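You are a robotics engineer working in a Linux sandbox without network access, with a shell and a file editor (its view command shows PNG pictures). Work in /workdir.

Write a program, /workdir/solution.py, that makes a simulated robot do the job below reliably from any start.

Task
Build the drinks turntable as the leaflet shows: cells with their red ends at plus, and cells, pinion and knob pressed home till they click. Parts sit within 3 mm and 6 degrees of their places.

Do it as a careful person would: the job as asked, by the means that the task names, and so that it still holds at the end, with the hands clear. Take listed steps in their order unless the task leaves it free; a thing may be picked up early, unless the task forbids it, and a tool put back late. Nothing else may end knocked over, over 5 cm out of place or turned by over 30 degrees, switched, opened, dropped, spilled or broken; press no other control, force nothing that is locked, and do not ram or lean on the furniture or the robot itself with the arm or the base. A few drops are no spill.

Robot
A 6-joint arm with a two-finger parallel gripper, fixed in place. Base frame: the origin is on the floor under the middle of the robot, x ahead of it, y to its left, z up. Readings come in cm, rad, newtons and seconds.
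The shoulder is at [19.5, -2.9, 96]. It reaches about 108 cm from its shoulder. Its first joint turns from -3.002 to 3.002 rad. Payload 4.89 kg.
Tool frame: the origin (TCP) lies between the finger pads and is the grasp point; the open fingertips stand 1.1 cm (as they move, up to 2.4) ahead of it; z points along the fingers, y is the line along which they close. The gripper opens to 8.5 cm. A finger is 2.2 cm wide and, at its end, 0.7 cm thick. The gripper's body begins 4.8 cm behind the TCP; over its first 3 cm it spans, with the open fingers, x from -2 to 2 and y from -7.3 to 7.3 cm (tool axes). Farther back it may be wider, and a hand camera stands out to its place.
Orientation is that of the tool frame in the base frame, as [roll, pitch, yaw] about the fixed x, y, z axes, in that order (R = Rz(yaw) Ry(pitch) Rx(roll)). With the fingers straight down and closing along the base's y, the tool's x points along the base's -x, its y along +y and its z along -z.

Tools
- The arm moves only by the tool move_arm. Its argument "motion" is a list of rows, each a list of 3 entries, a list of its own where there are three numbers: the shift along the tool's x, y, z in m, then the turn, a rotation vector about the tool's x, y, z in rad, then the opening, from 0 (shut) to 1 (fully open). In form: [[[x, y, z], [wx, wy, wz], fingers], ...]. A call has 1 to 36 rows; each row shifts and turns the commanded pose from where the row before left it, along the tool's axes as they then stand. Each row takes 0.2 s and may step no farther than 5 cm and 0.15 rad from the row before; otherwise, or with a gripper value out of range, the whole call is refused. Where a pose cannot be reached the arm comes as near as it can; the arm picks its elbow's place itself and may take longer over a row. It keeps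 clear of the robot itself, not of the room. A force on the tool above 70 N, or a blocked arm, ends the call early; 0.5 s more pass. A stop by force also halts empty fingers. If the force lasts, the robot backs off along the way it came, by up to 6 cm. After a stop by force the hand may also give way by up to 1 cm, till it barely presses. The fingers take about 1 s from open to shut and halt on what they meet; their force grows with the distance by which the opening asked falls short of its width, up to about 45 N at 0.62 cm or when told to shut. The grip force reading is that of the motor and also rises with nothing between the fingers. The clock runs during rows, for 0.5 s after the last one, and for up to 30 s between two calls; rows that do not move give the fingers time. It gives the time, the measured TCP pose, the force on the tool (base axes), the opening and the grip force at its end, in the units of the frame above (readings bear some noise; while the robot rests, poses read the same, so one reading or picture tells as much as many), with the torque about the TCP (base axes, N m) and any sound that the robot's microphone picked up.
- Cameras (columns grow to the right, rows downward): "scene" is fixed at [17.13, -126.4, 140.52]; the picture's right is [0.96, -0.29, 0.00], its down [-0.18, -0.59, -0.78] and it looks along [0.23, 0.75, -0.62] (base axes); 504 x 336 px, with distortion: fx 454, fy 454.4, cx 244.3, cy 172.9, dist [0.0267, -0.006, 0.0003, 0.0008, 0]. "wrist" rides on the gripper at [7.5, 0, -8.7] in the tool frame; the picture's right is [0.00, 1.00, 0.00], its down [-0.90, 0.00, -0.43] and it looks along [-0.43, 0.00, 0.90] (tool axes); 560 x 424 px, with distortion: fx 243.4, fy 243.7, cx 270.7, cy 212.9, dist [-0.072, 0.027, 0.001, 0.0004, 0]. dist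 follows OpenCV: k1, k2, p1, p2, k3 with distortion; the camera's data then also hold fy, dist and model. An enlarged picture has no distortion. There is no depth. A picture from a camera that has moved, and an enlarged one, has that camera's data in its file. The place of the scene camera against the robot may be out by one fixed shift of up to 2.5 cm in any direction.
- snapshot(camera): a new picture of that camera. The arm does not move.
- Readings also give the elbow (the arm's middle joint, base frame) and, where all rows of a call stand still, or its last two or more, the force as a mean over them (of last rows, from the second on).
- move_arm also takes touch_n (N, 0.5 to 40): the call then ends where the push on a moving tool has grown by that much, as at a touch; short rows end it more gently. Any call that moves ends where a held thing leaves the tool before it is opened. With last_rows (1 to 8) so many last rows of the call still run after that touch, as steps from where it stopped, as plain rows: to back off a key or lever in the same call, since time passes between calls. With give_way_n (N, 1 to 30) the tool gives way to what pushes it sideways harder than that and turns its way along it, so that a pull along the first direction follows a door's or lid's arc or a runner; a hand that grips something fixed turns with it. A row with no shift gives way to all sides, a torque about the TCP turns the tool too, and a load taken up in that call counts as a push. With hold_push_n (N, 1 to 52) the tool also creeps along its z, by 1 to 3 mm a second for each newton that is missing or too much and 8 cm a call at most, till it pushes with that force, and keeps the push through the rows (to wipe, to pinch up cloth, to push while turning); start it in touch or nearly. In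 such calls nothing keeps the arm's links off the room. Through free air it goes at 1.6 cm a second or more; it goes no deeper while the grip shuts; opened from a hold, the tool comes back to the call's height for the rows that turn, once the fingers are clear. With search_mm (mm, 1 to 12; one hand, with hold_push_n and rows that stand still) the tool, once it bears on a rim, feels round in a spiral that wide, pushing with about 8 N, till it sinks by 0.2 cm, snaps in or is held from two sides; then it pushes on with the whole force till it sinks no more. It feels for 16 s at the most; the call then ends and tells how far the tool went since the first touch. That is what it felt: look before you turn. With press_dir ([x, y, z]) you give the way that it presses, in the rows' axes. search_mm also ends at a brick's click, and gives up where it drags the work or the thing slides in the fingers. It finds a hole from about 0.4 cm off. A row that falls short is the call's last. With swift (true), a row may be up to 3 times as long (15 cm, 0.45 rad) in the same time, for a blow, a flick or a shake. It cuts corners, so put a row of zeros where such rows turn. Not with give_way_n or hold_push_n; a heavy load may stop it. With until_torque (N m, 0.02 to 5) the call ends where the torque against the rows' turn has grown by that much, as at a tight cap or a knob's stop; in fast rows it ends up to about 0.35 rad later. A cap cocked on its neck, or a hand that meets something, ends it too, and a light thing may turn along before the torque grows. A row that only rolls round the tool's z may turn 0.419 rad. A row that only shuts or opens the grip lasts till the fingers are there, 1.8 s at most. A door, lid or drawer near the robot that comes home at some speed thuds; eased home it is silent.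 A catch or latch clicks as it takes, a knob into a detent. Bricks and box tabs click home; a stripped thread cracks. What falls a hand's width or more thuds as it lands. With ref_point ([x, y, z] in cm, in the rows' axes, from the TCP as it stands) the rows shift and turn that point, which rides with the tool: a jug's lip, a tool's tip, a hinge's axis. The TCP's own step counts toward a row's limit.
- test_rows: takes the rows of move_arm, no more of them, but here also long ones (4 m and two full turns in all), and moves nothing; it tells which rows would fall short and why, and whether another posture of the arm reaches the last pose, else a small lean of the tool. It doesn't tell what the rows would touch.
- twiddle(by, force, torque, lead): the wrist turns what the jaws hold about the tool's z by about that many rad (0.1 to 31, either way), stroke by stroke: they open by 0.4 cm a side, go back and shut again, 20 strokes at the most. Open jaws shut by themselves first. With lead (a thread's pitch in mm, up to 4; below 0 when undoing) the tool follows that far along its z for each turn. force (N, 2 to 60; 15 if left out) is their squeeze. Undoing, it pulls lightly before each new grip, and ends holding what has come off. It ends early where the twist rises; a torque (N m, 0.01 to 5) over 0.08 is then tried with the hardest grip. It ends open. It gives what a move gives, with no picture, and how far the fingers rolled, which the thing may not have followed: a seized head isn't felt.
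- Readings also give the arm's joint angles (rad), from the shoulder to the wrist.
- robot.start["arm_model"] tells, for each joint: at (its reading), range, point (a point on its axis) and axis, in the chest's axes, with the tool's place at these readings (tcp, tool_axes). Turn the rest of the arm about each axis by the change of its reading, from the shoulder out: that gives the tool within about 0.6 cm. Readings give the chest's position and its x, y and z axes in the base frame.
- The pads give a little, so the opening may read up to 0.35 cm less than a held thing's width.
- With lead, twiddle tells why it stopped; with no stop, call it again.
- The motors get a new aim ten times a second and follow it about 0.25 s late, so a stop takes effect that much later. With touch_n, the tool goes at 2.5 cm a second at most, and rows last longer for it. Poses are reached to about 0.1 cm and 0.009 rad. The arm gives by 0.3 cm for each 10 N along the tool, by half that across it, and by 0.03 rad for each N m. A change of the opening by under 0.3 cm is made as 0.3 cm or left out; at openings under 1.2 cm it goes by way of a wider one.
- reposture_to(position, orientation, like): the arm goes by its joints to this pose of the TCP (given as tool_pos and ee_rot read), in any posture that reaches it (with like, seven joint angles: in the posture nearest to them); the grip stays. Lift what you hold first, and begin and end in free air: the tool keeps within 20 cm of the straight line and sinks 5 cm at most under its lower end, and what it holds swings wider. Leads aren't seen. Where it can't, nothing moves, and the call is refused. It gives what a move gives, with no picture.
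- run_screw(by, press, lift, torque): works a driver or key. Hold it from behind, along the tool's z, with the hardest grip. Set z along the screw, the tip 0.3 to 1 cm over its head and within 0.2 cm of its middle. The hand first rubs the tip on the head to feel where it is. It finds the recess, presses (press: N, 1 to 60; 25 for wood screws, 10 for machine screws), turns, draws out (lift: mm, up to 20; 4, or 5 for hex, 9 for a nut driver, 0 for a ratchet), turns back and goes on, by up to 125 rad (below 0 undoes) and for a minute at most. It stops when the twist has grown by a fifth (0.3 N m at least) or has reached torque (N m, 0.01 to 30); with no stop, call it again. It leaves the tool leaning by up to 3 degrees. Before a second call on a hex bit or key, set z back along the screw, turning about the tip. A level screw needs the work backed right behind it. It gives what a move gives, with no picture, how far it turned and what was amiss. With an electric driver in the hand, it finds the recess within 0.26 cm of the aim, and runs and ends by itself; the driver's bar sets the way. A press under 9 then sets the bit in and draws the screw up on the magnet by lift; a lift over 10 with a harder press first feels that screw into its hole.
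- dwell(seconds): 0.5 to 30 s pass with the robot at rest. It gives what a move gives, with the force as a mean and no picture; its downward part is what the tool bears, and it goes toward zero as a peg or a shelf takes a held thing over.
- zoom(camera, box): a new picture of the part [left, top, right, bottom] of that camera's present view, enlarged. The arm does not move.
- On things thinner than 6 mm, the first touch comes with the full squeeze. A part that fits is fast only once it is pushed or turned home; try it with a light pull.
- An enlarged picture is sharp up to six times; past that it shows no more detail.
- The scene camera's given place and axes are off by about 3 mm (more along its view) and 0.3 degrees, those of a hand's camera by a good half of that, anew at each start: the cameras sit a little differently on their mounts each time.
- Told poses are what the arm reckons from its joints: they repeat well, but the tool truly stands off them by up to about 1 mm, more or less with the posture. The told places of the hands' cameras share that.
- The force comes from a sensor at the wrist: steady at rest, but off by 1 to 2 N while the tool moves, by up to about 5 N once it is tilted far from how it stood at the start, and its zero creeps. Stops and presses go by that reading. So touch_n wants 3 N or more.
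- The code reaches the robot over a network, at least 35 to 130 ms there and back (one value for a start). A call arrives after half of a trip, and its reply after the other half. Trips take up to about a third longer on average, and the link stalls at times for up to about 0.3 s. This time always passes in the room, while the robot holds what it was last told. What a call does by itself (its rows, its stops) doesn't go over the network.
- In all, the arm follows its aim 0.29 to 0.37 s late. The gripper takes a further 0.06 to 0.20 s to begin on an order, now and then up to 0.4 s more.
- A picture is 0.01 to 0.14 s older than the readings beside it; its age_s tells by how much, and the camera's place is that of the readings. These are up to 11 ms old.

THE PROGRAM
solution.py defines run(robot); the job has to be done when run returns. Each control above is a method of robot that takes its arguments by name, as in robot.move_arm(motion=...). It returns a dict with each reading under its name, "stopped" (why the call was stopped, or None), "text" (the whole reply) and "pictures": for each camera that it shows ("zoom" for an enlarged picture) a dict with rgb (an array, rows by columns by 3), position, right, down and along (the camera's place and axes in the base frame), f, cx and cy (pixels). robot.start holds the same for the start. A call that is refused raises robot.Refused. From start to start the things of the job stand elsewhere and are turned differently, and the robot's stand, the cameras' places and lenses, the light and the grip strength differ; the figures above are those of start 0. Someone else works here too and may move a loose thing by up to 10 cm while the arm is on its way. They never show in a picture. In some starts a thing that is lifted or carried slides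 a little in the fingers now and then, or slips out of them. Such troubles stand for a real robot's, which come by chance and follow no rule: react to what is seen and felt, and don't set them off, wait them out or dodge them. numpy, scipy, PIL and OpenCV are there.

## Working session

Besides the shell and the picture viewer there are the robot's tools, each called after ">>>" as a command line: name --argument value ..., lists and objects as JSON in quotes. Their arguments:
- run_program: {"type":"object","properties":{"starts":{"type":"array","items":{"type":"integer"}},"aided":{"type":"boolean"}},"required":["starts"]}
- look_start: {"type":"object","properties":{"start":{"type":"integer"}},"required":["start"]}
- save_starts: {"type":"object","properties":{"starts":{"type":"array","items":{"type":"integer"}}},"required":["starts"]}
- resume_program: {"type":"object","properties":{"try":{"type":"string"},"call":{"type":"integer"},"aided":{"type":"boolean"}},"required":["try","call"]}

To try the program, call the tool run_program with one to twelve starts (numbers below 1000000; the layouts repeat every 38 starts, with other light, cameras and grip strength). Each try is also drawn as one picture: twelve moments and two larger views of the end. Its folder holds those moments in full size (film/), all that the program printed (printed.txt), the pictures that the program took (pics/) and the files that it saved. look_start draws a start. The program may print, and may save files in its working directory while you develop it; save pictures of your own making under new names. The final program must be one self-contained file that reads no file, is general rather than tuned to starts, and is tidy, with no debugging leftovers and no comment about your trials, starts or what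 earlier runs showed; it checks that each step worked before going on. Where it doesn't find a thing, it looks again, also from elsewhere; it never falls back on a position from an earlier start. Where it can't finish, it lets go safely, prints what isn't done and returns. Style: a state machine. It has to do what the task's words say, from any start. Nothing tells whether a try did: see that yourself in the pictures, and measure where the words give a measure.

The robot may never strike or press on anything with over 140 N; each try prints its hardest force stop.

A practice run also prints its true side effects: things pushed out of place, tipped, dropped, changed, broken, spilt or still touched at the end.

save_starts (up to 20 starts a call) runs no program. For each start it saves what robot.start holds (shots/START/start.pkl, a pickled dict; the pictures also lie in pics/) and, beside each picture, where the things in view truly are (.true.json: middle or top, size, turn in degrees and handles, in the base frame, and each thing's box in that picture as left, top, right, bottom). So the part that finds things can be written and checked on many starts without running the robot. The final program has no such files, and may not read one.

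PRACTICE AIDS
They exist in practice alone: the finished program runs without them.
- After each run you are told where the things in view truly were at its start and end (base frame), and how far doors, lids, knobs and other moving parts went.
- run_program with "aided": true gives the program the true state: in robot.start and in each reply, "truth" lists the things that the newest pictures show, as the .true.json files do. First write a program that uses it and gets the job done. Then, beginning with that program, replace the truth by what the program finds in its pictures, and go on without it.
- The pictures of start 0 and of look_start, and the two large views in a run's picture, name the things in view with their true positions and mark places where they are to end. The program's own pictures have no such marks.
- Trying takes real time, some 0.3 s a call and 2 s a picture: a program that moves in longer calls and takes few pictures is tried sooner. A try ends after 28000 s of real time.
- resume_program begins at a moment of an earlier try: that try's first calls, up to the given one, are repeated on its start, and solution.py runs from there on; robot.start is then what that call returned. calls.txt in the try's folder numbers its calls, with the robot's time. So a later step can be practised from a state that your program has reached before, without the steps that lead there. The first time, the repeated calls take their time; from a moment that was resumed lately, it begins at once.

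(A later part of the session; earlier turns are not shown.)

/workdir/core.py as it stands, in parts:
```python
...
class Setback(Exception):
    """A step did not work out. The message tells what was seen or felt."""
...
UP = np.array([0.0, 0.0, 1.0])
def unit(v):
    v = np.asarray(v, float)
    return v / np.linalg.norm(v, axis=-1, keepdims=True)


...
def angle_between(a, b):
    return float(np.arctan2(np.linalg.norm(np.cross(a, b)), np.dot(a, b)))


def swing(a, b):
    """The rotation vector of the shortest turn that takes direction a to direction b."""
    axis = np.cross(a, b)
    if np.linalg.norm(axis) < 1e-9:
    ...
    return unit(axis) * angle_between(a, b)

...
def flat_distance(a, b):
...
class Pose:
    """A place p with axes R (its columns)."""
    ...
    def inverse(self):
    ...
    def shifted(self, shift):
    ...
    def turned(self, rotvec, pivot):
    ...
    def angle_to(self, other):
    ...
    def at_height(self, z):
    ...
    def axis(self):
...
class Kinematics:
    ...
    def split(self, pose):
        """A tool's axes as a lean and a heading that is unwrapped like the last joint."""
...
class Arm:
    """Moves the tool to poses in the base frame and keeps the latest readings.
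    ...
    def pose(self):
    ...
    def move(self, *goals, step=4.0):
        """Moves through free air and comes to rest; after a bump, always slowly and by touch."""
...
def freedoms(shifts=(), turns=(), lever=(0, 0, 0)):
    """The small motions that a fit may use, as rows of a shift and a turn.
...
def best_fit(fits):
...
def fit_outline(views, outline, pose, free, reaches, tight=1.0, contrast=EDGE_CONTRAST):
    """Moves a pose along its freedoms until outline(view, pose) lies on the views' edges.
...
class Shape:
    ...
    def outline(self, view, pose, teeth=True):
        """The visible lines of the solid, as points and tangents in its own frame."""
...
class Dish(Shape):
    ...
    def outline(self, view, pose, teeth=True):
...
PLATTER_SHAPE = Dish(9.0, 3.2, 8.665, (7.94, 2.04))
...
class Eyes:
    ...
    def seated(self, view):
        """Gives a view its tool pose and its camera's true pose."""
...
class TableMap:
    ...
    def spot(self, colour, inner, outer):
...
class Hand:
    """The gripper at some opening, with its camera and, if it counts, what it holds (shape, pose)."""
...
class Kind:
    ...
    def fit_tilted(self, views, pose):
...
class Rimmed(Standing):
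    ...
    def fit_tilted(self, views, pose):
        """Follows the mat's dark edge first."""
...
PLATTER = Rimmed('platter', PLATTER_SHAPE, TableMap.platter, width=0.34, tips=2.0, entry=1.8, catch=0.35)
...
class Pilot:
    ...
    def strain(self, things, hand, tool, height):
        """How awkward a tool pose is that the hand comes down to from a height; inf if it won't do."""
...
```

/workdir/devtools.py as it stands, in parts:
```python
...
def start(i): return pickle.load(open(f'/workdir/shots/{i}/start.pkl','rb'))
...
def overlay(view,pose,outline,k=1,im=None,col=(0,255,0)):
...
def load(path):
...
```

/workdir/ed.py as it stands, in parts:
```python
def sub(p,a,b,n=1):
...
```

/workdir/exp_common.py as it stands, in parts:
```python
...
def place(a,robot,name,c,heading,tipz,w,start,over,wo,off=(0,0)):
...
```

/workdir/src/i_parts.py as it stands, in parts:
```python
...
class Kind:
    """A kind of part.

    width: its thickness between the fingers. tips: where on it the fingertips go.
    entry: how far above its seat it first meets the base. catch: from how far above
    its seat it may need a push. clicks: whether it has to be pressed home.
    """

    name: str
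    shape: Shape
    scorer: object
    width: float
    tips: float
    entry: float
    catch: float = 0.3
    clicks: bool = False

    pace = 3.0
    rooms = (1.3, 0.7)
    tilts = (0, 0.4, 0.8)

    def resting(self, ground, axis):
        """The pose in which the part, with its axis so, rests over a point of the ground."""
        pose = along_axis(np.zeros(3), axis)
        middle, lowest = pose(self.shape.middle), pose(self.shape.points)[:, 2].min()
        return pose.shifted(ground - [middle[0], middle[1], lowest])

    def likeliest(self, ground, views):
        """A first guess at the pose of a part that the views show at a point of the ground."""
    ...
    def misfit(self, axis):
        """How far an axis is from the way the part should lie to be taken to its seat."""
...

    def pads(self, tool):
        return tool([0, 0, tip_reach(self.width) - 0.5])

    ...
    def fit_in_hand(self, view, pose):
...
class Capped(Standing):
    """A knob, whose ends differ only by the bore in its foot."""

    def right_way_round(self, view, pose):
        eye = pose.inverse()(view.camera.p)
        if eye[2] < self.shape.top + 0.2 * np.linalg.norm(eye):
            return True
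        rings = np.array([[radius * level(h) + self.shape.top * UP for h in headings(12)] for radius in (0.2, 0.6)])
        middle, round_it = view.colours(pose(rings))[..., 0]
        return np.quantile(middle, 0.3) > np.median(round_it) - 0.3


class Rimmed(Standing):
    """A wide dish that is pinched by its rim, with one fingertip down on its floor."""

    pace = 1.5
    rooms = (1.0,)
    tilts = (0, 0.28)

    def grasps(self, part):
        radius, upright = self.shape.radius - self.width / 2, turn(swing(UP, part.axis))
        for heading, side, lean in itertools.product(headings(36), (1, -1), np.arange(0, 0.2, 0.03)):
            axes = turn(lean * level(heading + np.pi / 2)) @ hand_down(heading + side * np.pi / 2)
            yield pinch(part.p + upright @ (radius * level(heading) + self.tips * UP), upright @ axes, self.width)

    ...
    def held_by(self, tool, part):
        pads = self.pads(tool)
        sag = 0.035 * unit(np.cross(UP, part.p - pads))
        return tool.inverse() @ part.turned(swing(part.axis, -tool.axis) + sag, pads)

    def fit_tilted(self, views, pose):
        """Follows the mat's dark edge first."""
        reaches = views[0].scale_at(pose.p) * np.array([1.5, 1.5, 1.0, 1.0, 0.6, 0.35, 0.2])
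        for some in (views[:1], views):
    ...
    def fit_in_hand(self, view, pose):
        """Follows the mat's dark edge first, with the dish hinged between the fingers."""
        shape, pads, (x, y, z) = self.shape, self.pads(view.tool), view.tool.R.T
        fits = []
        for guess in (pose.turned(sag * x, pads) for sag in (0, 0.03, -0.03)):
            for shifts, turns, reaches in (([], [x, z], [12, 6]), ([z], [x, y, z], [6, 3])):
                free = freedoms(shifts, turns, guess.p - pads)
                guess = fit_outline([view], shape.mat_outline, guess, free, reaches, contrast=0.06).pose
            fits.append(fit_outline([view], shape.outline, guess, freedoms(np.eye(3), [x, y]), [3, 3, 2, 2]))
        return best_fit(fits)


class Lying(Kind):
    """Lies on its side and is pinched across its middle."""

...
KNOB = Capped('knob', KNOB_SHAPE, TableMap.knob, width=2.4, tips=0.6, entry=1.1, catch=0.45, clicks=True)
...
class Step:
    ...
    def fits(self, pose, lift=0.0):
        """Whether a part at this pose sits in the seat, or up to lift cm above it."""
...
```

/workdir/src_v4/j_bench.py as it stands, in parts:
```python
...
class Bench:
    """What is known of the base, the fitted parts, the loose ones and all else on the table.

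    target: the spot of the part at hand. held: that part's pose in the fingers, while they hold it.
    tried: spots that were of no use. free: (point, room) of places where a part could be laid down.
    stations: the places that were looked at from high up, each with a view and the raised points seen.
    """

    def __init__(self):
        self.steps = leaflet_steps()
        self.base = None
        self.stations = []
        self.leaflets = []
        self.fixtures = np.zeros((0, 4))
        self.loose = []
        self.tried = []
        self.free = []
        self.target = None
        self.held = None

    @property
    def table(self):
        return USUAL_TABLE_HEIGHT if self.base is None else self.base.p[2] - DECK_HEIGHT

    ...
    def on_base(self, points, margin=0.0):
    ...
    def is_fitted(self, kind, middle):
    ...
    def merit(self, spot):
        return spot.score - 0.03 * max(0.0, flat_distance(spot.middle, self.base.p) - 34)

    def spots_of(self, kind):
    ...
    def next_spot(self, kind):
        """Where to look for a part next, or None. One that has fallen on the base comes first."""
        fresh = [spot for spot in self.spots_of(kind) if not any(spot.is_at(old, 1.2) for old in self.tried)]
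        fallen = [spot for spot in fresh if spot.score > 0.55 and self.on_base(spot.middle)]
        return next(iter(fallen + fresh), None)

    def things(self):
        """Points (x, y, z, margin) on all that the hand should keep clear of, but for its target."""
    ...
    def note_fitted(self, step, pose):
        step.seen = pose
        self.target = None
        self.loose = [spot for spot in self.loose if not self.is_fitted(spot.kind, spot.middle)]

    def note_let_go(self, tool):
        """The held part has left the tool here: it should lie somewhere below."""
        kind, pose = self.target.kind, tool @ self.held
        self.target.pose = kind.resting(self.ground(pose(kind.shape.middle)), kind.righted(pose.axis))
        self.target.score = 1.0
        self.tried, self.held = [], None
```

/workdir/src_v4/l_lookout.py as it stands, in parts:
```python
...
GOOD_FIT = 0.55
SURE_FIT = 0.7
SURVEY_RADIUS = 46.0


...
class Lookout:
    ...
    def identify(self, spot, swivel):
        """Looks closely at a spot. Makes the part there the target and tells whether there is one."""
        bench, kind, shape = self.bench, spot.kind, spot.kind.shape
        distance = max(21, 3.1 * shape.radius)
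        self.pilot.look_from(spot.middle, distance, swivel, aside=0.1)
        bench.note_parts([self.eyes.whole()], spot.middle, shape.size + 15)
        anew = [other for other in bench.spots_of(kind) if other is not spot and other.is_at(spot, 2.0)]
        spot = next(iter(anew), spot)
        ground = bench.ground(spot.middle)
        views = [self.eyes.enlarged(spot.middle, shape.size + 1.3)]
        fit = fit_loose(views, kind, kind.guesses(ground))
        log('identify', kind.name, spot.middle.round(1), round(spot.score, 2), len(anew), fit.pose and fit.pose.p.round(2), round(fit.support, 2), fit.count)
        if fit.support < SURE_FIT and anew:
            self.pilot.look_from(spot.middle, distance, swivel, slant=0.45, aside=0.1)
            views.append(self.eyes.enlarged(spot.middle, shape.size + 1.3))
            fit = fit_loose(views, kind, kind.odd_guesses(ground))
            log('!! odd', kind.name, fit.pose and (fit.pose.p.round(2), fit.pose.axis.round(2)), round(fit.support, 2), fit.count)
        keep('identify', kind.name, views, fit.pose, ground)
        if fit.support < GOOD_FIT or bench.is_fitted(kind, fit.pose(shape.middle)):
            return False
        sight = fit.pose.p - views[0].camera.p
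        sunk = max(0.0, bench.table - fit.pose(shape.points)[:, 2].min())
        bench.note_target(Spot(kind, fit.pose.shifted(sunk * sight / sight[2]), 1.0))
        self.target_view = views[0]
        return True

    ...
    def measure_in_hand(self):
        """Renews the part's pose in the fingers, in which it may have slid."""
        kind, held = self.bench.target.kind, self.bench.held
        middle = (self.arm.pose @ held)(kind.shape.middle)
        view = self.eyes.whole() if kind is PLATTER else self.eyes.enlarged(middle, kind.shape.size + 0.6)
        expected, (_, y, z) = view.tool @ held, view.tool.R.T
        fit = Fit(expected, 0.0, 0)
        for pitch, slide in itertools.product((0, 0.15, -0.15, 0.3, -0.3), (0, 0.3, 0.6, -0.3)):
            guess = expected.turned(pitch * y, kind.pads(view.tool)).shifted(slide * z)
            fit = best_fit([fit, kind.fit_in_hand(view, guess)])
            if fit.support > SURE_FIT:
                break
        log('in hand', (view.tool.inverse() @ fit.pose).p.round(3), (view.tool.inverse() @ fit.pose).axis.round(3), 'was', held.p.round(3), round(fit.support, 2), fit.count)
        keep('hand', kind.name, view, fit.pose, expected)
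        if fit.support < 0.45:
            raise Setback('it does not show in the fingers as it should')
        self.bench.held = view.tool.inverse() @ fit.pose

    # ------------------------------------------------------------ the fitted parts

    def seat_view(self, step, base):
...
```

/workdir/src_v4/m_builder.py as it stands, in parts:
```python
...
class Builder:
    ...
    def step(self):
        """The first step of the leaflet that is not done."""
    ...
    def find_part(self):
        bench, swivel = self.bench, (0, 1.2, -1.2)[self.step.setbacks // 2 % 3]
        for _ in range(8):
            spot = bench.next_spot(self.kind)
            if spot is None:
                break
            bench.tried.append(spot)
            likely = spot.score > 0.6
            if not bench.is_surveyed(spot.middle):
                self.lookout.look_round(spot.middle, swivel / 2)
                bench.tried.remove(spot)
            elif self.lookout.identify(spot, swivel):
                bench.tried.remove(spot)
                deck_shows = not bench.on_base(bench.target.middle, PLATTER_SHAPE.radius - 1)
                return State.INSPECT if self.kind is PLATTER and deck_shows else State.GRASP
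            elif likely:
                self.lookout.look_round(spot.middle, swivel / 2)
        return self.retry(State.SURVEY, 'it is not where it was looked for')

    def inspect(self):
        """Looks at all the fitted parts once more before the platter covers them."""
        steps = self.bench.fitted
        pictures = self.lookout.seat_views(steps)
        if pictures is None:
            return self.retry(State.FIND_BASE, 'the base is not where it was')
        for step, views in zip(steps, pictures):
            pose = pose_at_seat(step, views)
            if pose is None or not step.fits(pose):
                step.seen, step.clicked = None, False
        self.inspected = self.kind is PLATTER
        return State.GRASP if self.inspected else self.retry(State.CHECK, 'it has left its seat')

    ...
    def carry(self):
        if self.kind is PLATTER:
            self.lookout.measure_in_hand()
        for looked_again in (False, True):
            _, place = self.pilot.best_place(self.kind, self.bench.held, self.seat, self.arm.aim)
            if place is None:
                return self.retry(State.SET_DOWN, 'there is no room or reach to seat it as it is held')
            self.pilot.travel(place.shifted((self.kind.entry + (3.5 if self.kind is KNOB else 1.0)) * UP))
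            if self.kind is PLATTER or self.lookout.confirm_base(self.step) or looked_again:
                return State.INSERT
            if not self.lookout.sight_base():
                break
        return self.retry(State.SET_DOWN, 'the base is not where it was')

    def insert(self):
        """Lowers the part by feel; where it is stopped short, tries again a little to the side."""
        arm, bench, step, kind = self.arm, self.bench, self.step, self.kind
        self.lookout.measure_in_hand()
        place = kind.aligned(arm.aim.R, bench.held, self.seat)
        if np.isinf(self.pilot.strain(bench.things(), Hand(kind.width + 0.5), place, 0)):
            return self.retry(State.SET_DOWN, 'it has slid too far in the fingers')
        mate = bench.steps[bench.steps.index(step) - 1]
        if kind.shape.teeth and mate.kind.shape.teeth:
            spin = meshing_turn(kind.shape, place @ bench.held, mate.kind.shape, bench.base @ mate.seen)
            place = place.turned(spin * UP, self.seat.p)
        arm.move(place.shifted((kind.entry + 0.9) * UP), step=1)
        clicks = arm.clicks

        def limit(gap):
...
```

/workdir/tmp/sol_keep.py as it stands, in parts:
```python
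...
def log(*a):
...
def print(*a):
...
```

```bash
cd /workdir && grep "survey" runs/033_start63/log.txt | cut -c1-500 | head -2; n=$(grep -n "identify blue" runs/033_start63/log.txt | head -1 | cut -d: -f1); tail -n +$n runs/033_start63/log.txt | grep -v state | cut -c1-200 | head -50
```

```text
  57.4 survey 2 53 [('cell', 0.82), ('cell', 0.73), ('pinion', 0.78), ('blue gear', 0.74), ('large gear', 0.85), ('roller', 0.8), ('roller', 0.79), ('roller', 0.78), ('roller', 0.78), ('platter', 0.7), ('knob', 0.91)]
 259.7 identify blue gear [64.8 64.8 77.9] 0.42 1 [63.82 64.91 75.79] 0.31 259
 262.4 !! odd blue gear (array([64.  , 63.87, 77.4 ]), array([0.01, 1.  , 0.03])) 0.67 405
 262.4 grasp inf None
 262.4 grasp 15.74 (array([64. , 64.8, 79.3]), array([ 0.  ,  0.03, -1.  ]), np.float64(3.3))
 270.2 hover [64.19 63.93 76.98] 0.43 [64.16 63.91 76.98] [-0.039  0.996  0.076] 0.75
 270.2 !! blue gear: it no longer lies where it was seen
 273.7 identify blue gear [64.6 64.7 77.9] 0.39 1 [63.43 64.92 76.5 ] 0.39 259
 276.3 !! odd blue gear (array([63.92, 63.59, 77.69]), array([0.08, 0.98, 0.17])) 0.7 433
 276.3 grasp inf None
 276.3 grasp 16.25 (array([64. , 64.2, 79.7]), array([ 0.01,  0.17, -0.99]), np.float64(3.3))
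 283.9 hover [63.87 63.54 77.96] 0.49 [63.89 63.54 77.96] [0.082 0.981 0.178] 0.85
 291.4 down False [-0.01 -0.02 -0.  ]
 293.1 grip 1.72 37.7
 294.9 !! blue gear: it has slipped out of the fingers
 302.2 marks 1.0 116 [-0.05 -0.11 -0.01]
 304.5 slanted [0.04 0.02 0.  ] 0.97
 304.5 seated blue gear [ 3.66  0.07 -0.12] miss 0.21 tilt 0.7 0.36 516
 304.5 !! blue gear: it is not in its seat
 308.9 identify blue gear [64.6 64.7 77.9] 0.25 1 [63.45 64.65 76.12] 0.33 258
 311.8 !! odd blue gear (array([65.11, 64.74, 78.15]), array([-0.88,  0.11, -0.46])) 0.58 372
 311.8 grasp inf None
 311.8 grasp 8.1 (array([64.5, 64.8, 79.8]), array([ 0.15, -0.02, -0.99]), 4.276000000000001)
 321.4 hover [65.08 64.85 78.01] 0.38 [65.08 64.86 78.01] [-0.856  0.051 -0.514] 0.57
 321.4 !! blue gear: it no longer lies where it was seen
 324.9 identify blue gear [64.6 64.7 77.9] 0.35 1 [63.58 64.78 76.57] 0.31 255
 328.0 !! odd blue gear (array([65.97, 65.97, 78.16]), array([-0.09, -0.96,  0.28])) 0.67 463
 328.0 grasp inf None
 328.0 grasp inf None
 328.0 !! blue gear: there is no room or reach to take it
 333.6 identify blue gear [63.8 55.3 77.9] 0.33 1 [63.13 55.42 76.52] 0.34 255
 336.6 !! odd blue gear (array([64.77, 56.74, 80.7 ]), array([-0.08, -0.99,  0.08])) 0.74 400
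 336.6 grasp inf None
 336.6 grasp 5.27 (array([64.7, 55.8, 82.5]), array([ 0.02,  0.29, -0.96]), 4.276000000000001)
 347.7 hover [64.94 56.67 80.31] 0.14 [64.93 56.7  80.31] [-0.079 -0.994  0.075] 0.54
 347.7 !! blue gear: it no longer lies where it was seen
 352.0 identify blue gear [63.9 55.4 77.9] 0.46 1 [62.96 55.37 77.19] 0.32 251
 354.8 !! odd blue gear (array([63.17, 54.1 , 77.83]), array([0.08, 0.99, 0.07])) 0.63 429
 354.8 grasp inf None
 354.8 grasp 14.83 (array([63.2, 55. , 79.8]), array([ 0.01,  0.07, -1.  ]), np.float64(3.3))
 363.0 hover [63.18 54.08 77.98] 0.49 [63.18 54.09 77.98] [0.068 0.996 0.059] 0.8
 370.5 down False [ 0.01 -0.02  0.03]
 372.1 grip 2.11 37.6
 374.2 !! blue gear: it has to be laid down anew
 376.2 !! blue gear: it has slipped out of the fingers
 385.4 identify blue gear [59.7 47.8 75.1] 0.55 0 [59.54 47.74 73.67] 0.22 257
 393.5 round [59.7 47.8 74.1] [([66.6, 73.2], 4), ([11.2, 71.6], 1)] [('platter', 0.7), ('large gear', 0.51), ('large gear', 0.85), ('roller', 0.88), ('roller', 0.87), ('roller', 0.84), ('roller', 0.8
 400.6 identify blue gear [60.7 60.4 77.9] 0.27 1 [59.67 59.96 76.91] 0.26 257
 403.6 !! odd blue gear (array([60.13, 60.12, 78.04]), array([-0.03,  0.99,  0.1 ])) 0.58 401
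 403.6 grasp inf None
 403.6 grasp 5.16 (array([60.1, 61.1, 79.8]), array([ 0.01, -0.3 , -0.96]), 4.276000000000001)
```

```bash
cd /workdir && cat > t_tmp.py <<'E'
from devtools import *
K=load('runs/033_start52/save.pkl')
H=[k for k in K if k[0]=='hand' and k[1]=='platter']
ims=[]
for k in H[:2]:
    _,_,v,p,e=k
    im=overlay(v,e,PLATTER_SHAPE.outline(v,e),1,col=(255,0,0)); im=overlay(v,p,PLATTER_SHAPE.outline(v,p),1,im)
    ims.append(im)
Image.fromarray(np.hstack(ims)).save('tmp/a.png')
E
python3 t_tmp.py; grep -h "!! odd" runs/0[23]*/log.txt | awk '{print $4,$5,$(NF-1)}' | sed 's/ (array.* / /' | sort | awk '{k=$1; a[k]=a[k]" "$NF} END{for(k in a) print k, a[k]}' | cut -c1-900
```

```text
platter  0.21 0.3 0.31 0.32 0.33 0.33 0.33 0.33 0.33 0.33 0.34 0.34 0.34 0.34 0.34 0.34 0.35 0.35 0.35 0.37 0.86
pinion  0.53 0.55 0.58 0.58 0.59 0.6 0.66 0.69 0.9 0.92 0.93 0.94 0.97 0.98 0.98 0.98 0.98 0.99 0.99
cell  0.94 0.97 0.98 0.98 0.99 0.99 0.99 0.99 0.99 0.0 0.0 0.0 0.0 0.0 0.0 0.0 0.0 0.0 0.0 0.0 0.0 0.0 0.0 0.0 0.0
large  0.13 0.14 0.14 0.15 0.16 0.17 0.17 0.18 0.19 0.19 0.23 0.25 0.27 0.27 0.28 0.28 0.29 0.29 0.3 0.3 0.3 0.3 0.3 0.3 0.3 0.3 0.31 0.31 0.31 0.31 0.32 0.32 0.32 0.32 0.32 0.32 0.32 0.32 0.32 0.32 0.32 0.33 0.33 0.33 0.33 0.34 0.34 0.34 0.34 0.34 0.34 0.34 0.34 0.35 0.35 0.35 0.35 0.36 0.36 0.36 0.36 0.37 0.37 0.37 0.37 0.37 0.38 0.38 0.38 0.38 0.38 0.39 0.39 0.39 0.39 0.4 0.4 0.41 0.45 0.89 0.9 0.9 0.91 0.91 0.91
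roller  0.97 0.97 0.97 0.98 0.98 0.98 0.99 0.99 0.99 0.99 0.99 0.99 0.99 0.99 1.0
knob  0.96 0.97
blue  0.58 0.58 0.62 0.63 0.67 0.67 0.7 0.74 0.96 0.99
```

View /workdir/tmp/a.png

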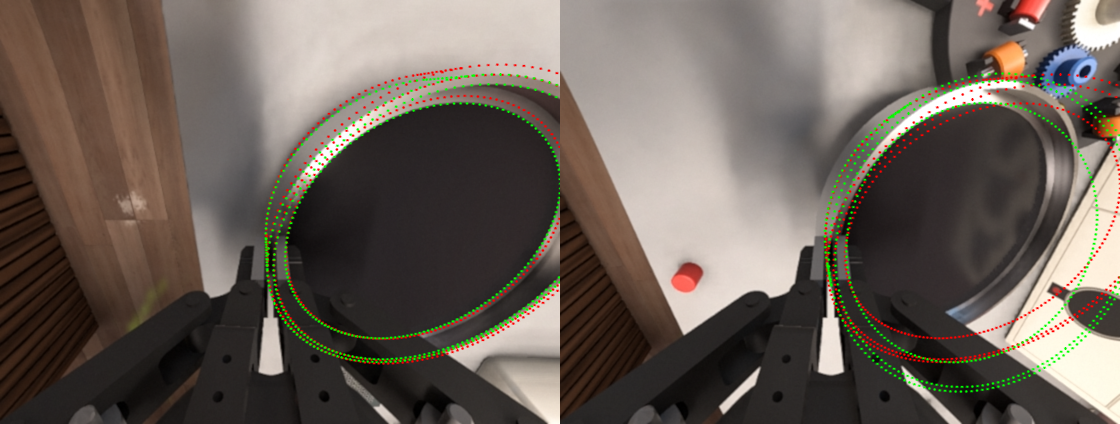

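```bash
cd /workdir && grep -n " 66[0-9]\.\| 67[0-9]\.\| 68[0-9]\." runs/033_start52/calls.txt | cut -c1-260 | head -30; ls runs/033_start52 runs/033_start52/film; cat > t_tmp.py <<'E'
from devtools import *
K=load('runs/033_start52/save.pkl')
H=[k for k in K if k[0]=='hand' and k[1]=='platter']
_,_,v,p,e=H[1]
print('tool',v.tool.p.round(2),v.tool.R.round(2),v.opening, 'first',H[0][2].tool.p.round(2),H[0][2].tool.R.round(2),H[0][2].opening)
pads=PLATTER.pads(v.tool); x,y,z=v.tool.R.T
R=[]
for sag in np.arange(-0.9,0.91,0.1):
  for sl in (0,0.5,1):
    g=e.turned(sag*x,pads).shifted(sl*z)
    f=PLATTER.fit_tilted([v],g); R.append((f.support,sag,sl,f.pose))
R.sort(key=lambda r:-r[0])
for s,sag,sl,q in R[:5]:
    h=v.tool.inverse()@q; print(round(s,2),round(sag,1),sl,h.p.round(2),h.axis.round(2),q.p.round(2),q.axis.round(2),q(PLATTER_SHAPE.points)[:,2].min().round(2))
q=R[0][3]
Image.fromarray(overlay(v,q,PLATTER_SHAPE.outline(v,q),2)).save('tmp/a.png')
E
python3 t_tmp.py
```

```text
474:474 661.0 s move_arm
475:475 663.2 s move_arm
476:476 663.3 s snapshot
477:477 669.6 s move_arm
478:478 669.7 s snapshot
479:479 672.1 s move_arm
480:480 673.7 s move_arm
481:481 680.5 s move_arm
482:482 683.5 s move_arm
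483:483 684.9 s move_arm
484:484 686.5 s move_arm
runs/033_start52:
calls.txt
film
film.png
log.txt
pics
printed.txt
save.pkl
solution.py

runs/033_start52/film:
00_0s.png
01_35s.png
02_70s.png
03_109s.png
04_157s.png
05_220s.png
06_273s.png
07_375s.png
08_518s.png
09_672s.png
10_733s.png
11_851s.png
tool [ 43.68 -62.18  85.54] [[ 0.02  1.    0.04]
 [ 1.   -0.02 -0.03]
 [-0.03  0.05 -1.  ]] 0.41 first [ 30.51 -86.29  79.93] [[-0.    1.   -0.01]
 [ 1.    0.   -0.01]
 [-0.01 -0.01 -1.  ]] 0.29
0.8 0.2 1 [-0.39  7.78  7.13] [ 0.    0.26 -0.96] [ 51.76 -62.97  78.78] [0.22 0.03 0.98] 76.78
0.8 0.3 0.5 [-0.39  7.78  7.14] [ 0.    0.26 -0.96] [ 51.76 -62.97  78.78] [0.22 0.03 0.98] 76.78
0.8 0.2 0.5 [-0.39  7.78  7.13] [ 0.    0.26 -0.96] [ 51.76 -62.97  78.78] [0.22 0.03 0.98] 76.78
0.8 0.3 1 [-0.39  7.78  7.13] [ 0.    0.26 -0.96] [ 51.76 -62.97  78.78] [0.22 0.03 0.98] 76.79
0.79 0.4 0 [-0.39  7.78  7.14] [ 0.    0.26 -0.96] [ 51.76 -62.97  78.78] [0.22 0.03 0.98] 76.78
```

View /workdir/tmp/a.png

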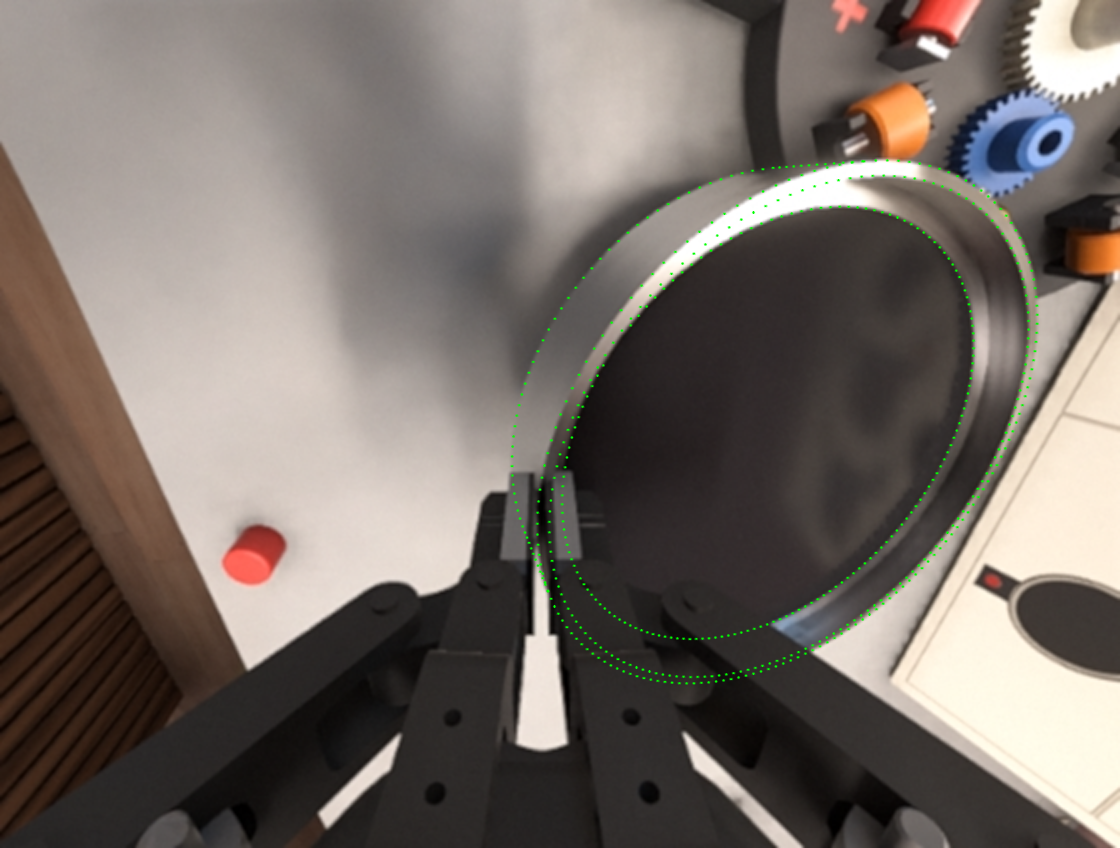

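```bash
cd /workdir && cat > t_stat.py <<'E'
import glob,re,collections,numpy as np,sys
S=collections.defaultdict(lambda:collections.defaultdict(list))
for f in glob.glob('runs/0[23][0-9]_*/log.txt'):
    if int(f[5:8])<int(sys.argv[1]): continue
    kind=None;pend={}
    for l in open(f):
        w=l.split()
        if len(w)<3: continue
        if w[1]=='identify': kind=w[2]; pend={'ident':float(w[-2]),'score':float(re.search(r'\] (\S+) ',l)[1])}
        if w[1]=='!!' and w[2]=='odd': pend={'odd':float(w[-2])}
        if w[1]=='hover':
            m=re.findall(r'\] (\d\.\d+)',l); pend['hover1']=float(m[0]); pend['hover2']=float(m[-1])
        if w[1]=='confirm': pend['confirm']=float(w[-2])
        if w[1]=='in': pend['hand']=float(w[-2])
        if w[1]=='seated' and kind and w[2]==kind and pend and float(w[-2])>0.7:
            pend['seated']=float(w[-2])
            for k,v in pend.items(): S[kind][k].append((v,f[5:-8]))
            pend={}
for kind in S:
    for k in S[kind]:
        v=sorted(S[kind][k]); print(kind,k,len(v),'med',v[len(v)//2][0],[x[0] for x in v[:5]],v[0][1])
E
python3 t_stat.py 24
```

```text
cell odd 9 med 0.99 [0.94, 0.97, 0.98, 0.98, 0.99] 033_start59
cell hover1 102 med 0.87 [0.54, 0.64, 0.69, 0.72, 0.72] 031_start43
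cell hover2 102 med 0.99 [0.85, 0.87, 0.88, 0.88, 0.88] 026_start60
cell confirm 102 med 0.93 [0.72, 0.8, 0.81, 0.83, 0.84] 024_start25
cell hand 102 med 0.78 [0.62, 0.63, 0.66, 0.67, 0.67] 032_start47
cell seated 102 med 0.96 [0.91, 0.91, 0.92, 0.92, 0.92] 025_start16
cell ident 93 med 0.85 [0.7, 0.72, 0.73, 0.74, 0.74] 024_start22
cell score 93 med 0.89 [0.71, 0.72, 0.75, 0.76, 0.77] 029_start35
pinion ident 47 med 0.97 [0.91, 0.92, 0.92, 0.92, 0.93] 033_start52
pinion score 47 med 0.61 [0.21, 0.24, 0.26, 0.3, 0.3] 033_start58
pinion hover1 47 med 0.98 [0.93, 0.94, 0.95, 0.95, 0.96] 029_start37
pinion hover2 47 med 0.99 [0.85, 0.99, 0.99, 0.99, 0.99] 032_start46
pinion confirm 46 med 0.96 [0.86, 0.88, 0.89, 0.89, 0.89] 031_start39
pinion hand 46 med 0.92 [0.82, 0.83, 0.84, 0.85, 0.87] 025_start34
pinion seated 47 med 0.98 [0.97, 0.97, 0.97, 0.97, 0.97] 026_start60
blue ident 46 med 0.98 [0.92, 0.93, 0.94, 0.96, 0.97] 033_start50
blue score 46 med 0.66 [0.49, 0.5, 0.52, 0.52, 0.53] 032_start48
blue hover1 46 med 0.95 [0.83, 0.84, 0.88, 0.89, 0.9] 033_start55
blue hover2 46 med 0.99 [0.82, 0.83, 0.83, 0.96, 0.96] 032_start45
blue confirm 46 med 0.99 [0.95, 0.97, 0.98, 0.98, 0.98] 025_start26
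blue hand 46 med 0.9 [0.83, 0.85, 0.86, 0.86, 0.86] 033_start50
blue seated 46 med 0.99 [0.98, 0.98, 0.98, 0.98, 0.98] 024_start20
large ident 44 med 0.93 [0.85, 0.86, 0.86, 0.86, 0.86] 033_start57
large score 44 med 0.9 [0.83, 0.86, 0.87, 0.87, 0.87] 033_start54
large hover1 44 med 0.92 [0.79, 0.81, 0.85, 0.86, 0.86] 033_start50
large hover2 44 med 0.93 [0.71, 0.8, 0.83, 0.85, 0.89] 032_start45
large confirm 44 med 1.0 [0.97, 0.98, 0.98, 0.98, 0.98] 031_start42
large hand 44 med 0.84 [0.73, 0.76, 0.77, 0.78, 0.78] 031_start39
large seated 44 med 0.93 [0.86, 0.89, 0.89, 0.89, 0.9] 033_start50
roller ident 171 med 0.87 [0.74, 0.74, 0.74, 0.76, 0.77] 029_start37
roller score 171 med 0.89 [0.24, 0.32, 0.42, 0.51, 0.51] 029_start35
roller hover1 171 med 0.91 [0.76, 0.78, 0.78, 0.79, 0.8] 024_start21
roller hover2 171 med 0.98 [0.89, 0.9, 0.9, 0.92, 0.92] 026_start60
roller confirm 170 med 1.0 [0.73, 0.76, 0.76, 0.78, 0.79] 033_start55
roller hand 170 med 0.9 [0.72, 0.79, 0.8, 0.8, 0.81] 029_start35
roller seated 171 med 0.92 [0.84, 0.85, 0.85, 0.85, 0.85] 033_start52
platter ident 38 med 0.9 [0.8, 0.8, 0.81, 0.81, 0.81] 025_start27
platter score 38 med 0.74 [0.59, 0.61, 0.62, 0.62, 0.63] 024_start18
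platter hover1 38 med 0.84 [0.68, 0.71, 0.72, 0.72, 0.73] 033_start54
platter hover2 38 med 0.84 [0.77, 0.79, 0.79, 0.8, 0.8] 033_start59
platter hand 38 med 0.81 [0.57, 0.75, 0.75, 0.76, 0.76] 026_start29
platter seated 38 med 0.94 [0.83, 0.85, 0.85, 0.86, 0.87] 033_start50
knob ident 38 med 0.95 [0.93, 0.93, 0.94, 0.94, 0.94] 032_start49
knob score 38 med 0.91 [0.52, 0.66, 0.68, 0.71, 0.78] 032_start45
knob hover1 38 med 0.95 [0.73, 0.84, 0.87, 0.87, 0.88] 024_start18
knob hover2 38 med 1.0 [0.91, 0.95, 0.98, 0.99, 0.99] 025_start34
knob confirm 37 med 0.96 [0.88, 0.9, 0.9, 0.9, 0.91] 024_start21
knob hand 37 med 0.88 [0.76, 0.78, 0.78, 0.81, 0.82] 033_start58
knob seated 38 med 1.0 [0.89, 0.9, 0.92, 0.92, 0.97] 025_start16
```

```bash
cd /workdir && cat > t_tmp.py <<'E'
import glob,re
out=[]
for f in sorted(glob.glob('runs/0[23][0-9]_*/log.txt')):
    if int(f[5:8])<25: continue
    L=open(f).read().splitlines()
    s=[l for l in L if ' survey ' in l]
    if not s: continue
    sc=re.findall(r"'pinion', ([\d.]+)",s[0])
    idn=[(re.search(r'\] (\S+) ',l)[1],l.split()[-2]) for l in L if 'identify pinion' in l]
    out.append((max(map(float,sc),default=0),f[5:-8],sc,idn[:5]))
for o in sorted(out)[:14]: print(o)
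E
python3 t_tmp.py
```

```text
(0, '026_start35', [], [('0.37', '0.98')])
(0, '029_start35', [], [('0.48', '0.99')])
(0.45, '025_start21', ['0.45'], [('0.65', '0.96')])
(0.47, '033_start61', ['0.47'], [('0.67', '0.97')])
(0.49, '033_start59', ['0.49'], [('0.77', '0.98')])
(0.52, '032_start46', ['0.52'], [('0.81', '1.0')])
(0.53, '033_start52', ['0.53'], [('0.75', '0.91')])
(0.54, '032_start45', ['0.54'], [('0.78', '0.98')])
(0.56, '031_start43', ['0.56'], [('0.6', '0.98')])
(0.57, '031_start40', ['0.57'], [('0.7', '0.99')])
(0.57, '032_start44', ['0.57'], [('0.65', '0.98'), ('0.55', '0.02'), ('0.82', '0.41'), ('0.87', '0.98'), ('0.14', '0.22')])
(0.59, '033_start55', ['0.59'], [('0.57', '0.99')])
(0.61, '025_start34', ['0.61'], [('0.82', '0.99'), ('0.55', '0.0'), ('0.82', '0.98')])
(0.62, '033_start50', ['0.62', '0.61', '0.46'], [('0.26', '0.27'), ('0.55', '0.24'), ('0.6', '0.97')])
```

```bash
cd /workdir && cat > /tmp/e2.py <<'E'
import sys; sys.path.insert(0,'/workdir')
from ed import *
# --- false finds on the base
sub('src/j_bench.py','''    stations: the places that were looked at from high up, each with a view and the raised points seen.
''','''    stations: the places that were looked at from high up, each with a view and the raised points seen.
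    astray: whether the part at hand may have come to lie on the base.
''')
sub('src/j_bench.py','''        self.held = None

    @property
    def table''','''        self.held = None
        self.astray = False

    @property
    def table''')
sub('src/j_bench.py','''        return spot.score - 0.03 * max(0.0, flat_distance(spot.middle, self.base.p) - 34)
''','''        """A spot's score, less for one far off or among the colours of the fitted parts."""
        doubt = 0.3 * (self.on_base(spot.middle) and not self.astray)
        return spot.score - doubt - 0.03 * max(0.0, flat_distance(spot.middle, self.base.p) - 34)
''')
sub('src/j_bench.py','''        fallen = [spot for spot in fresh if spot.score > 0.55 and self.on_base(spot.middle)]
''','''        fallen = [spot for spot in fresh if self.astray and spot.score > 0.55 and self.on_base(spot.middle)]
''')
sub('src/j_bench.py','''        step.seen = pose
        self.target = None
''','''        step.seen = pose
        self.target, self.astray = None, False
''')
sub('src/j_bench.py','''        self.tried, self.held = [], None''','''        self.tried, self.held, self.astray = [], None, True''')
sub('src/m_builder.py','''                step.seen, step.clicked = None, False
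''','''                step.seen, step.clicked, self.bench.astray = None, False, True
''')
sub('src/l_lookout.py','''SURE_FIT = 0.7
''','''SURE_FIT = 0.7
CLOSE_FIT = 0.8
''')
sub('src/l_lookout.py','''        if fit.support < SURE_FIT and anew:
''','''        if fit.support < SURE_FIT and (anew or fit.support >= GOOD_FIT):
''')
sub('src/l_lookout.py','''        if fit.support < GOOD_FIT or bench.is_fitted(kind, fit.pose(shape.middle)):
            return False
''','''        if fit.support < GOOD_FIT or bench.is_fitted(kind, fit.pose(shape.middle)):
            return False
        if fit.support < CLOSE_FIT and (kind.misfit(fit.pose.axis) > 0.2 or bench.on_base(spot.middle)):
            return False
''')
sub('src/m_builder.py','''        bench, swivel = self.bench, (0, 1.2, -1.2)[self.step.setbacks // 2 % 3]
''','''        """Looks at one likely spot after another. One that keeps giving trouble yields to the others."""
        bench, swivel = self.bench, (0, 1.2, -1.2)[self.step.setbacks // 2 % 3]
        if bench.target and self.step.setbacks % 5 == 4:
            bench.tried.append(bench.target)
''')
# --- a platter that sags
sub('src/i_parts.py','''    its seat it may need a push. clicks: whether it has to be pressed home.
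    """
''','''    its seat it may need a push. clicks: whether it has to be pressed home.
    pace: cm a row while it is carried. hover: how far above its entry it is carried to.
    slack: how far it may have turned in the fingers and still be seated.
    rooms: the gaps that the open fingers may leave beside it. tilts: how it may lie after a fall.
    """
''')
sub('src/i_parts.py','''    pace = 3.0
    rooms''','''    pace = 3.0
    hover = 1.0
    slack = 0.6
    rooms''')
sub('src/i_parts.py','''    """A knob, whose ends differ only by the bore in its foot."""
''','''    """A knob, whose ends differ only by the bore in its foot."""

    hover = 3.5
''')
sub('src/i_parts.py','''    """A wide dish that is pinched by its rim, with one fingertip down on its floor."""

    pace = 1.5
''','''    """A wide dish that is pinched by its rim, with one fingertip down on its floor. Its far side may sag."""

    pace = 1.5
    hover = 5.5
    slack = 0.1
''')
sub('src/i_parts.py','''            fits.append(fit_outline([view], shape.outline, guess, freedoms(np.eye(3), [x, y]), [3, 3, 2, 2]))
        return best_fit(fits)
''','''            fits.append(fit_outline([view], shape.outline, guess, freedoms(np.eye(3), [x, y]), [3, 3, 2, 2]))
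        if best_fit(fits).support < 0.6:
            hinge = unit(np.cross(UP, pose.p - pads))
            fits += [self.fit_tilted([view], pose.turned(sag * hinge, pads)) for sag in (0.2, 0.4)]
        return best_fit(fits)
''')
sub('src/m_builder.py','''(self.kind.entry + (3.5 if self.kind is KNOB else 1.0)) * UP''','''(self.kind.entry + self.kind.hover) * UP''')
sub('src/m_builder.py','''        if np.isinf(self.pilot.strain(bench.things(), Hand(kind.width + 0.5), place, 0)):
''','''        strain = self.pilot.strain(bench.things(), Hand(kind.width + 0.5), place, 0)
        if np.isinf(strain) or place.angle_to(arm.aim) > kind.slack:
''')
E
python3 /tmp/e2.py && sh mk.sh; grep -h -A1 "state INSERT" runs/03[123]*/log.txt | grep "in hand" | awk '/ 8\.| -8\.|8\.[0-9]*e/' | cut -c1-140 | head -30
```

```text
1074.1 in hand [-0.26   8.661  4.802] [-0.009  0.042 -0.999] was [-0.267  8.698  4.792] 0.92 264
 882.5 in hand [-8.000e-03  8.580e+00  5.181e+00] [-0.002  0.083 -0.997] was [-0.023  8.678  4.873] 0.82 314
 654.1 in hand [ 0.067 -8.672  4.814] [ 0.004 -0.042 -0.999] was [ 0.066 -8.678  4.813] 0.78 244
 702.5 in hand [-0.242  8.617  4.803] [-0.012  0.049 -0.999] was [-0.242  8.638  4.757] 0.82 273
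 681.3 in hand [-0.017  8.688  4.666] [-0.003  0.028 -1.   ] was [-0.022  8.718  4.652] 0.82 265
 668.8 in hand [0.034 8.723 4.752] [ 0.003  0.039 -0.999] was [0.037 8.74  4.714] 0.79 262
 636.9 in hand [0.116 8.685 4.781] [ 0.002  0.04  -0.999] was [0.071 8.712 4.735] 0.76 271
 669.6 in hand [-0.611  8.654  4.926] [ 0.271  0.085 -0.959] was [-0.297  8.733  4.921] 0.36 296
 761.4 in hand [7.00e-03 8.72e+00 4.92e+00] [-0.003  0.048 -0.999] was [-0.01   8.71   4.891] 0.82 284
 611.0 in hand [-0.013  8.696  4.765] [-0.004  0.038 -0.999] was [-0.017  8.711  4.727] 0.75 262
 670.7 in hand [ 0.051 -8.737  4.724] [ 0.002 -0.032 -0.999] was [ 0.041 -8.757  4.698] 0.77 246
 682.7 in hand [ 0.175 -8.745  4.691] [ 0.001 -0.028 -1.   ] was [ 0.176 -8.776  4.677] 0.82 240
 644.4 in hand [0.11  8.56  5.026] [-0.005  0.074 -0.997] was [0.108 8.564 5.083] 0.81 296
 149.3 in hand [8.300e-02 1.000e-03 1.987e+00] [-1.     0.003  0.001] was [0.066 0.01  1.978] 0.76 110
 212.1 in hand [ 8.000e-03 -3.000e-03  3.462e+00] [ 0.002 -0.002 -1.   ] was [ 0.016 -0.05   3.437] 0.91 126
 630.0 in hand [ 0.109 -8.714  4.722] [-0.004 -0.037 -0.999] was [ 0.091 -8.775  4.751] 0.77 251
 626.6 in hand [-0.125  8.709  4.7  ] [-0.008  0.034 -0.999] was [-0.155  8.73   4.7  ] 0.77 260
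 639.4 in hand [0.277 8.655 4.856] [ 0.001  0.051 -0.999] was [0.306 8.663 4.83 ] 0.83 277
 609.2 in hand [0.372 8.641 4.834] [-0.008  0.045 -0.999] was [0.356 8.654 4.797] 0.79 280
```

```bash
cd /workdir && cat > /tmp/e3.py <<'E'
import sys; sys.path.insert(0,'/workdir')
from ed import *
sub('src/i_parts.py','''    slack: how far it may have turned in the fingers and still be seated.
''','')
sub('src/i_parts.py','''    slack = 0.6
''','')
sub('src/i_parts.py','''    slack = 0.1
''','')
sub('src/m_builder.py','''        strain = self.pilot.strain(bench.things(), Hand(kind.width + 0.5), place, 0)
        if np.isinf(strain) or place.angle_to(arm.aim) > kind.slack:
''','''        if np.isinf(self.pilot.strain(bench.things(), Hand(kind.width + 0.5), place, 0)):
''')
sub('src/i_parts.py','''    def pads(self, tool):
''','''    def is_firm(self, held):
        """Whether a part at this pose in the hand is held well enough to be seated."""
        return True

    def pads(self, tool):
''')
sub('src/i_parts.py','''        return tool.inverse() @ part.turned(swing(part.axis, -tool.axis) + sag, pads)
''','''        return tool.inverse() @ part.turned(swing(part.axis, -tool.axis) + sag, pads)

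    def is_firm(self, held):
        return angle_between(held.axis, -UP) < 0.14
''')
sub('src/l_lookout.py','''        self.bench.held = view.tool.inverse() @ fit.pose
''','''        self.bench.held = view.tool.inverse() @ fit.pose
        if not kind.is_firm(self.bench.held):
            raise Setback('it sags in the fingers')
''')
E
python3 /tmp/e3.py && sh mk.sh && cat > t_tmp.py <<'E'
from devtools import *
import time
K=load('runs/033_start52/save.pkl')
H=[k for k in K if k[0]=='hand' and k[1]=='platter']
for _,_,v,p,e in H:
    t=time.time(); f=PLATTER.fit_in_hand(v,e); h=v.tool.inverse()@f.pose; print(round(f.support,2),h.p.round(2),h.axis.round(2),PLATTER.is_firm(h),round(time.time()-t,2))
E
python3 t_tmp.py
```

```text
0.82 [-0.3   8.73  4.92] [-0.02  0.04 -1.  ] True 0.06
0.46 [-0.33  6.98  6.2 ] [-0.04  0.28 -0.96] False 0.13
0.76 [-0.01  8.71  4.89] [-0.    0.04 -1.  ] True 0.05
0.82 [0.01 8.72 4.92] [-0.    0.05 -1.  ] True 0.05
```

>>> run_program --starts '[52,63]'

```text
start 52: the program ran to its end; ended at 768 s after 546 calls; force stops 0; side effects: none; picture: runs/034_start52/film.png
truly, at the start (base frame, cm): turntable base middle [50.3, -61.8, 76.4], turned -100.0 degrees; large gear middle [35.4, -39.8, 75.2], turned 108.0 degrees; blue gear middle [34.2, -64.2, 75.0], turned -178.0 degrees; orange roller middle [44.3, -44.4, 75.5], turned 178.0 degrees; orange roller middle [49.7, -44.5, 75.5], turned -2.0 degrees; orange roller middle [55.5, -44.7, 75.5], turned 178.0 degrees; orange roller middle [61.1, -44.8, 75.5], turned 178.0 degrees; turntable platter middle [39.3, -86.3, 75.6], turned 12.0 degrees; brass pinion middle [33.9, -49.2, 75.0], turned -13.0 degrees; speed knob middle [29.2, -70.9, 75.0], turned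 34.0 degrees; battery cell middle [50.8, -40.1, 75.2], turned -11.0 degrees; battery cell middle [67.9, -33.2, 74.7], turned 13.0 degrees
truly, at the end (base frame, cm): turntable base middle [50.3, -61.8, 76.4], turned -100.0 degrees; turntable platter middle [52.9, -62.3, 79.4], turned 10.0 degrees; speed knob middle [41.1, -60.2, 77.8], turned 94.0 degrees; parts board middle [53.0, -40.6, 74.3], turned -91.0 degrees; leaflet middle [76.2, -64.8, 87.3], turned -88.0 degrees
truly, parts that move: carton inner wall turns from 90 (shut) to 0 (open) degrees: 0 at the start, 0 to 0 on the way, 0 at the end; carton wall top turns from 90 (shut) to 0 (open) degrees: 0 at the start, 0 to 0 on the way, 0 at the end; carton front wall turns from 90 (shut) to 0 (open) degrees: -0 at the start, -0 to -0 on the way, -0 at the end; carton right front ear turns from 90 (shut) to 0 (open) degrees: 0 at the start, 0 to 0 on the way, 0 at the end; carton left front ear turns from 90 (shut) to 0 (open) degrees: 0 at the start, 0 to 0 on the way, 0 at the end
The turntable is built.

start 63: the program ran to its end; ended at 740 s after 563 calls; force stops 0; side effects: none; picture: runs/034_start63/film.png
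truly, at the start (base frame, cm): turntable base middle [65.3, 57.4, 76.4], turned -5.0 degrees; large gear middle [38.6, 38.4, 75.2], turned 172.0 degrees; blue gear middle [63.2, 38.8, 75.0], turned -61.0 degrees; orange roller middle [49.3, 45.7, 75.5], turned -91.0 degrees; orange roller middle [49.4, 51.1, 75.5], turned 89.0 degrees; orange roller middle [49.5, 56.9, 75.5], turned -91.0 degrees; orange roller middle [49.6, 62.5, 75.5], turned -91.0 degrees; turntable platter middle [90.7, 52.1, 75.6], turned -115.0 degrees; brass pinion middle [70.8, 42.2, 75.0], turned -99.0 degrees; speed knob middle [80.2, 36.1, 75.0], turned -134.0 degrees; battery cell middle [42.6, 48.6, 75.2], turned -1.0 degrees; battery cell middle [44.0, 62.3, 75.3], turned -130.0 degrees; carton inner wall middle [28.0, 46.5, 74.1], turned to 0.0 degrees (shut 90.0, open 0.0); carton wall top middle [25.8, 46.5, 74.1], turned to 0.0 degrees (shut 90.0, open 0.0); carton front wall middle [23.5, 46.5, 74.1], turned to -0.0 degrees (shut 90.0, open 0.0); carton left front ear middle [23.6, 36.5, 74.1], turned to 0.0 degrees (shut 90.0, open 0.0)
truly, at the end (base frame, cm): turntable base middle [65.3, 57.4, 76.4], turned -5.0 degrees; turntable platter middle [65.5, 59.9, 79.4], turned -105.0 degrees; speed knob middle [64.5, 48.1, 77.8], turned -74.0 degrees; parts board middle [45.4, 54.1, 74.3], turned -1.0 degrees; leaflet middle [65.9, 83.3, 87.3], turned 5.0 degrees
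truly, parts that move: carton inner wall turns from 90 (shut) to 0 (open) degrees: 0 at the start, 0 to 0 on the way, 0 at the end; carton wall top turns from 90 (shut) to 0 (open) degrees: 0 at the start, 0 to 0 on the way, 0 at the end; carton front wall turns from 90 (shut) to 0 (open) degrees: -0 at the start, -0 to -0 on the way, -0 at the end; carton left front ear turns from 90 (shut) to 0 (open) degrees: 0 at the start, 0 to 0 on the way, 0 at the end; carton right front ear turns from 90 (shut) to 0 (open) degrees: 0 at the start, 0 to 0 on the way, 0 at the end
The turntable is built.
```

```bash
cd /workdir && grep -A8 "identify platter" runs/034_start52/log.txt | grep -v seated | head -3; grep "in hand" runs/034_start52/log.txt | tail -3 | cut -c1-150; cat core.py > solution.py; python3 - <<'E'
import pickle
s=pickle.load(open('/workdir/shots/14/start.pkl','rb'))
open('/workdir/solution.py','a').write('''

def run(robot):
    robot.start.setdefault('arm_model', %r)
    robot.start.setdefault('chest position', %r)
    arm = Arm(robot); arm.width = 0
    s = arm.aim; g = Pose([43.68, -62.18, 90.0], s.R)
    arm.move(s.at_height(90), g, step=1.5)
    print(arm.reading['time_s'], arm.opening, arm.reading['wrist_torque'], arm.force)
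    for k in range(2):
        robot.snapshot(camera='wrist'); r = robot.dwell(seconds=3); print(r['time_s'], r['opening'], r['wrist_torque'], r['contact_force'])
''' % (s['arm_model'], s['chest position']))
E
```

```text
 635.4 identify platter [ 39.2 -86.3  75.6] 0.74 1 [ 39.36 -86.33  74.05] 0.86 451
 635.4 state INSPECT
 639.1 marks 1.0 116 [ 0.02  0.04 -0.01]
 668.5 in hand [-0.278  8.743  4.905] [-0.014  0.04  -0.999] was [-0.03   8.717  4.728] 0.82 289
 675.5 in hand [-0.269  8.72   4.934] [-0.014  0.048 -0.999] was [-0.278  8.743  4.905] 0.8 295
 732.7 in hand [0.069 0.064 2.999] [-0.003  0.002 -1.   ] was [ 0.043 -0.019  3.043] 0.81 86
```

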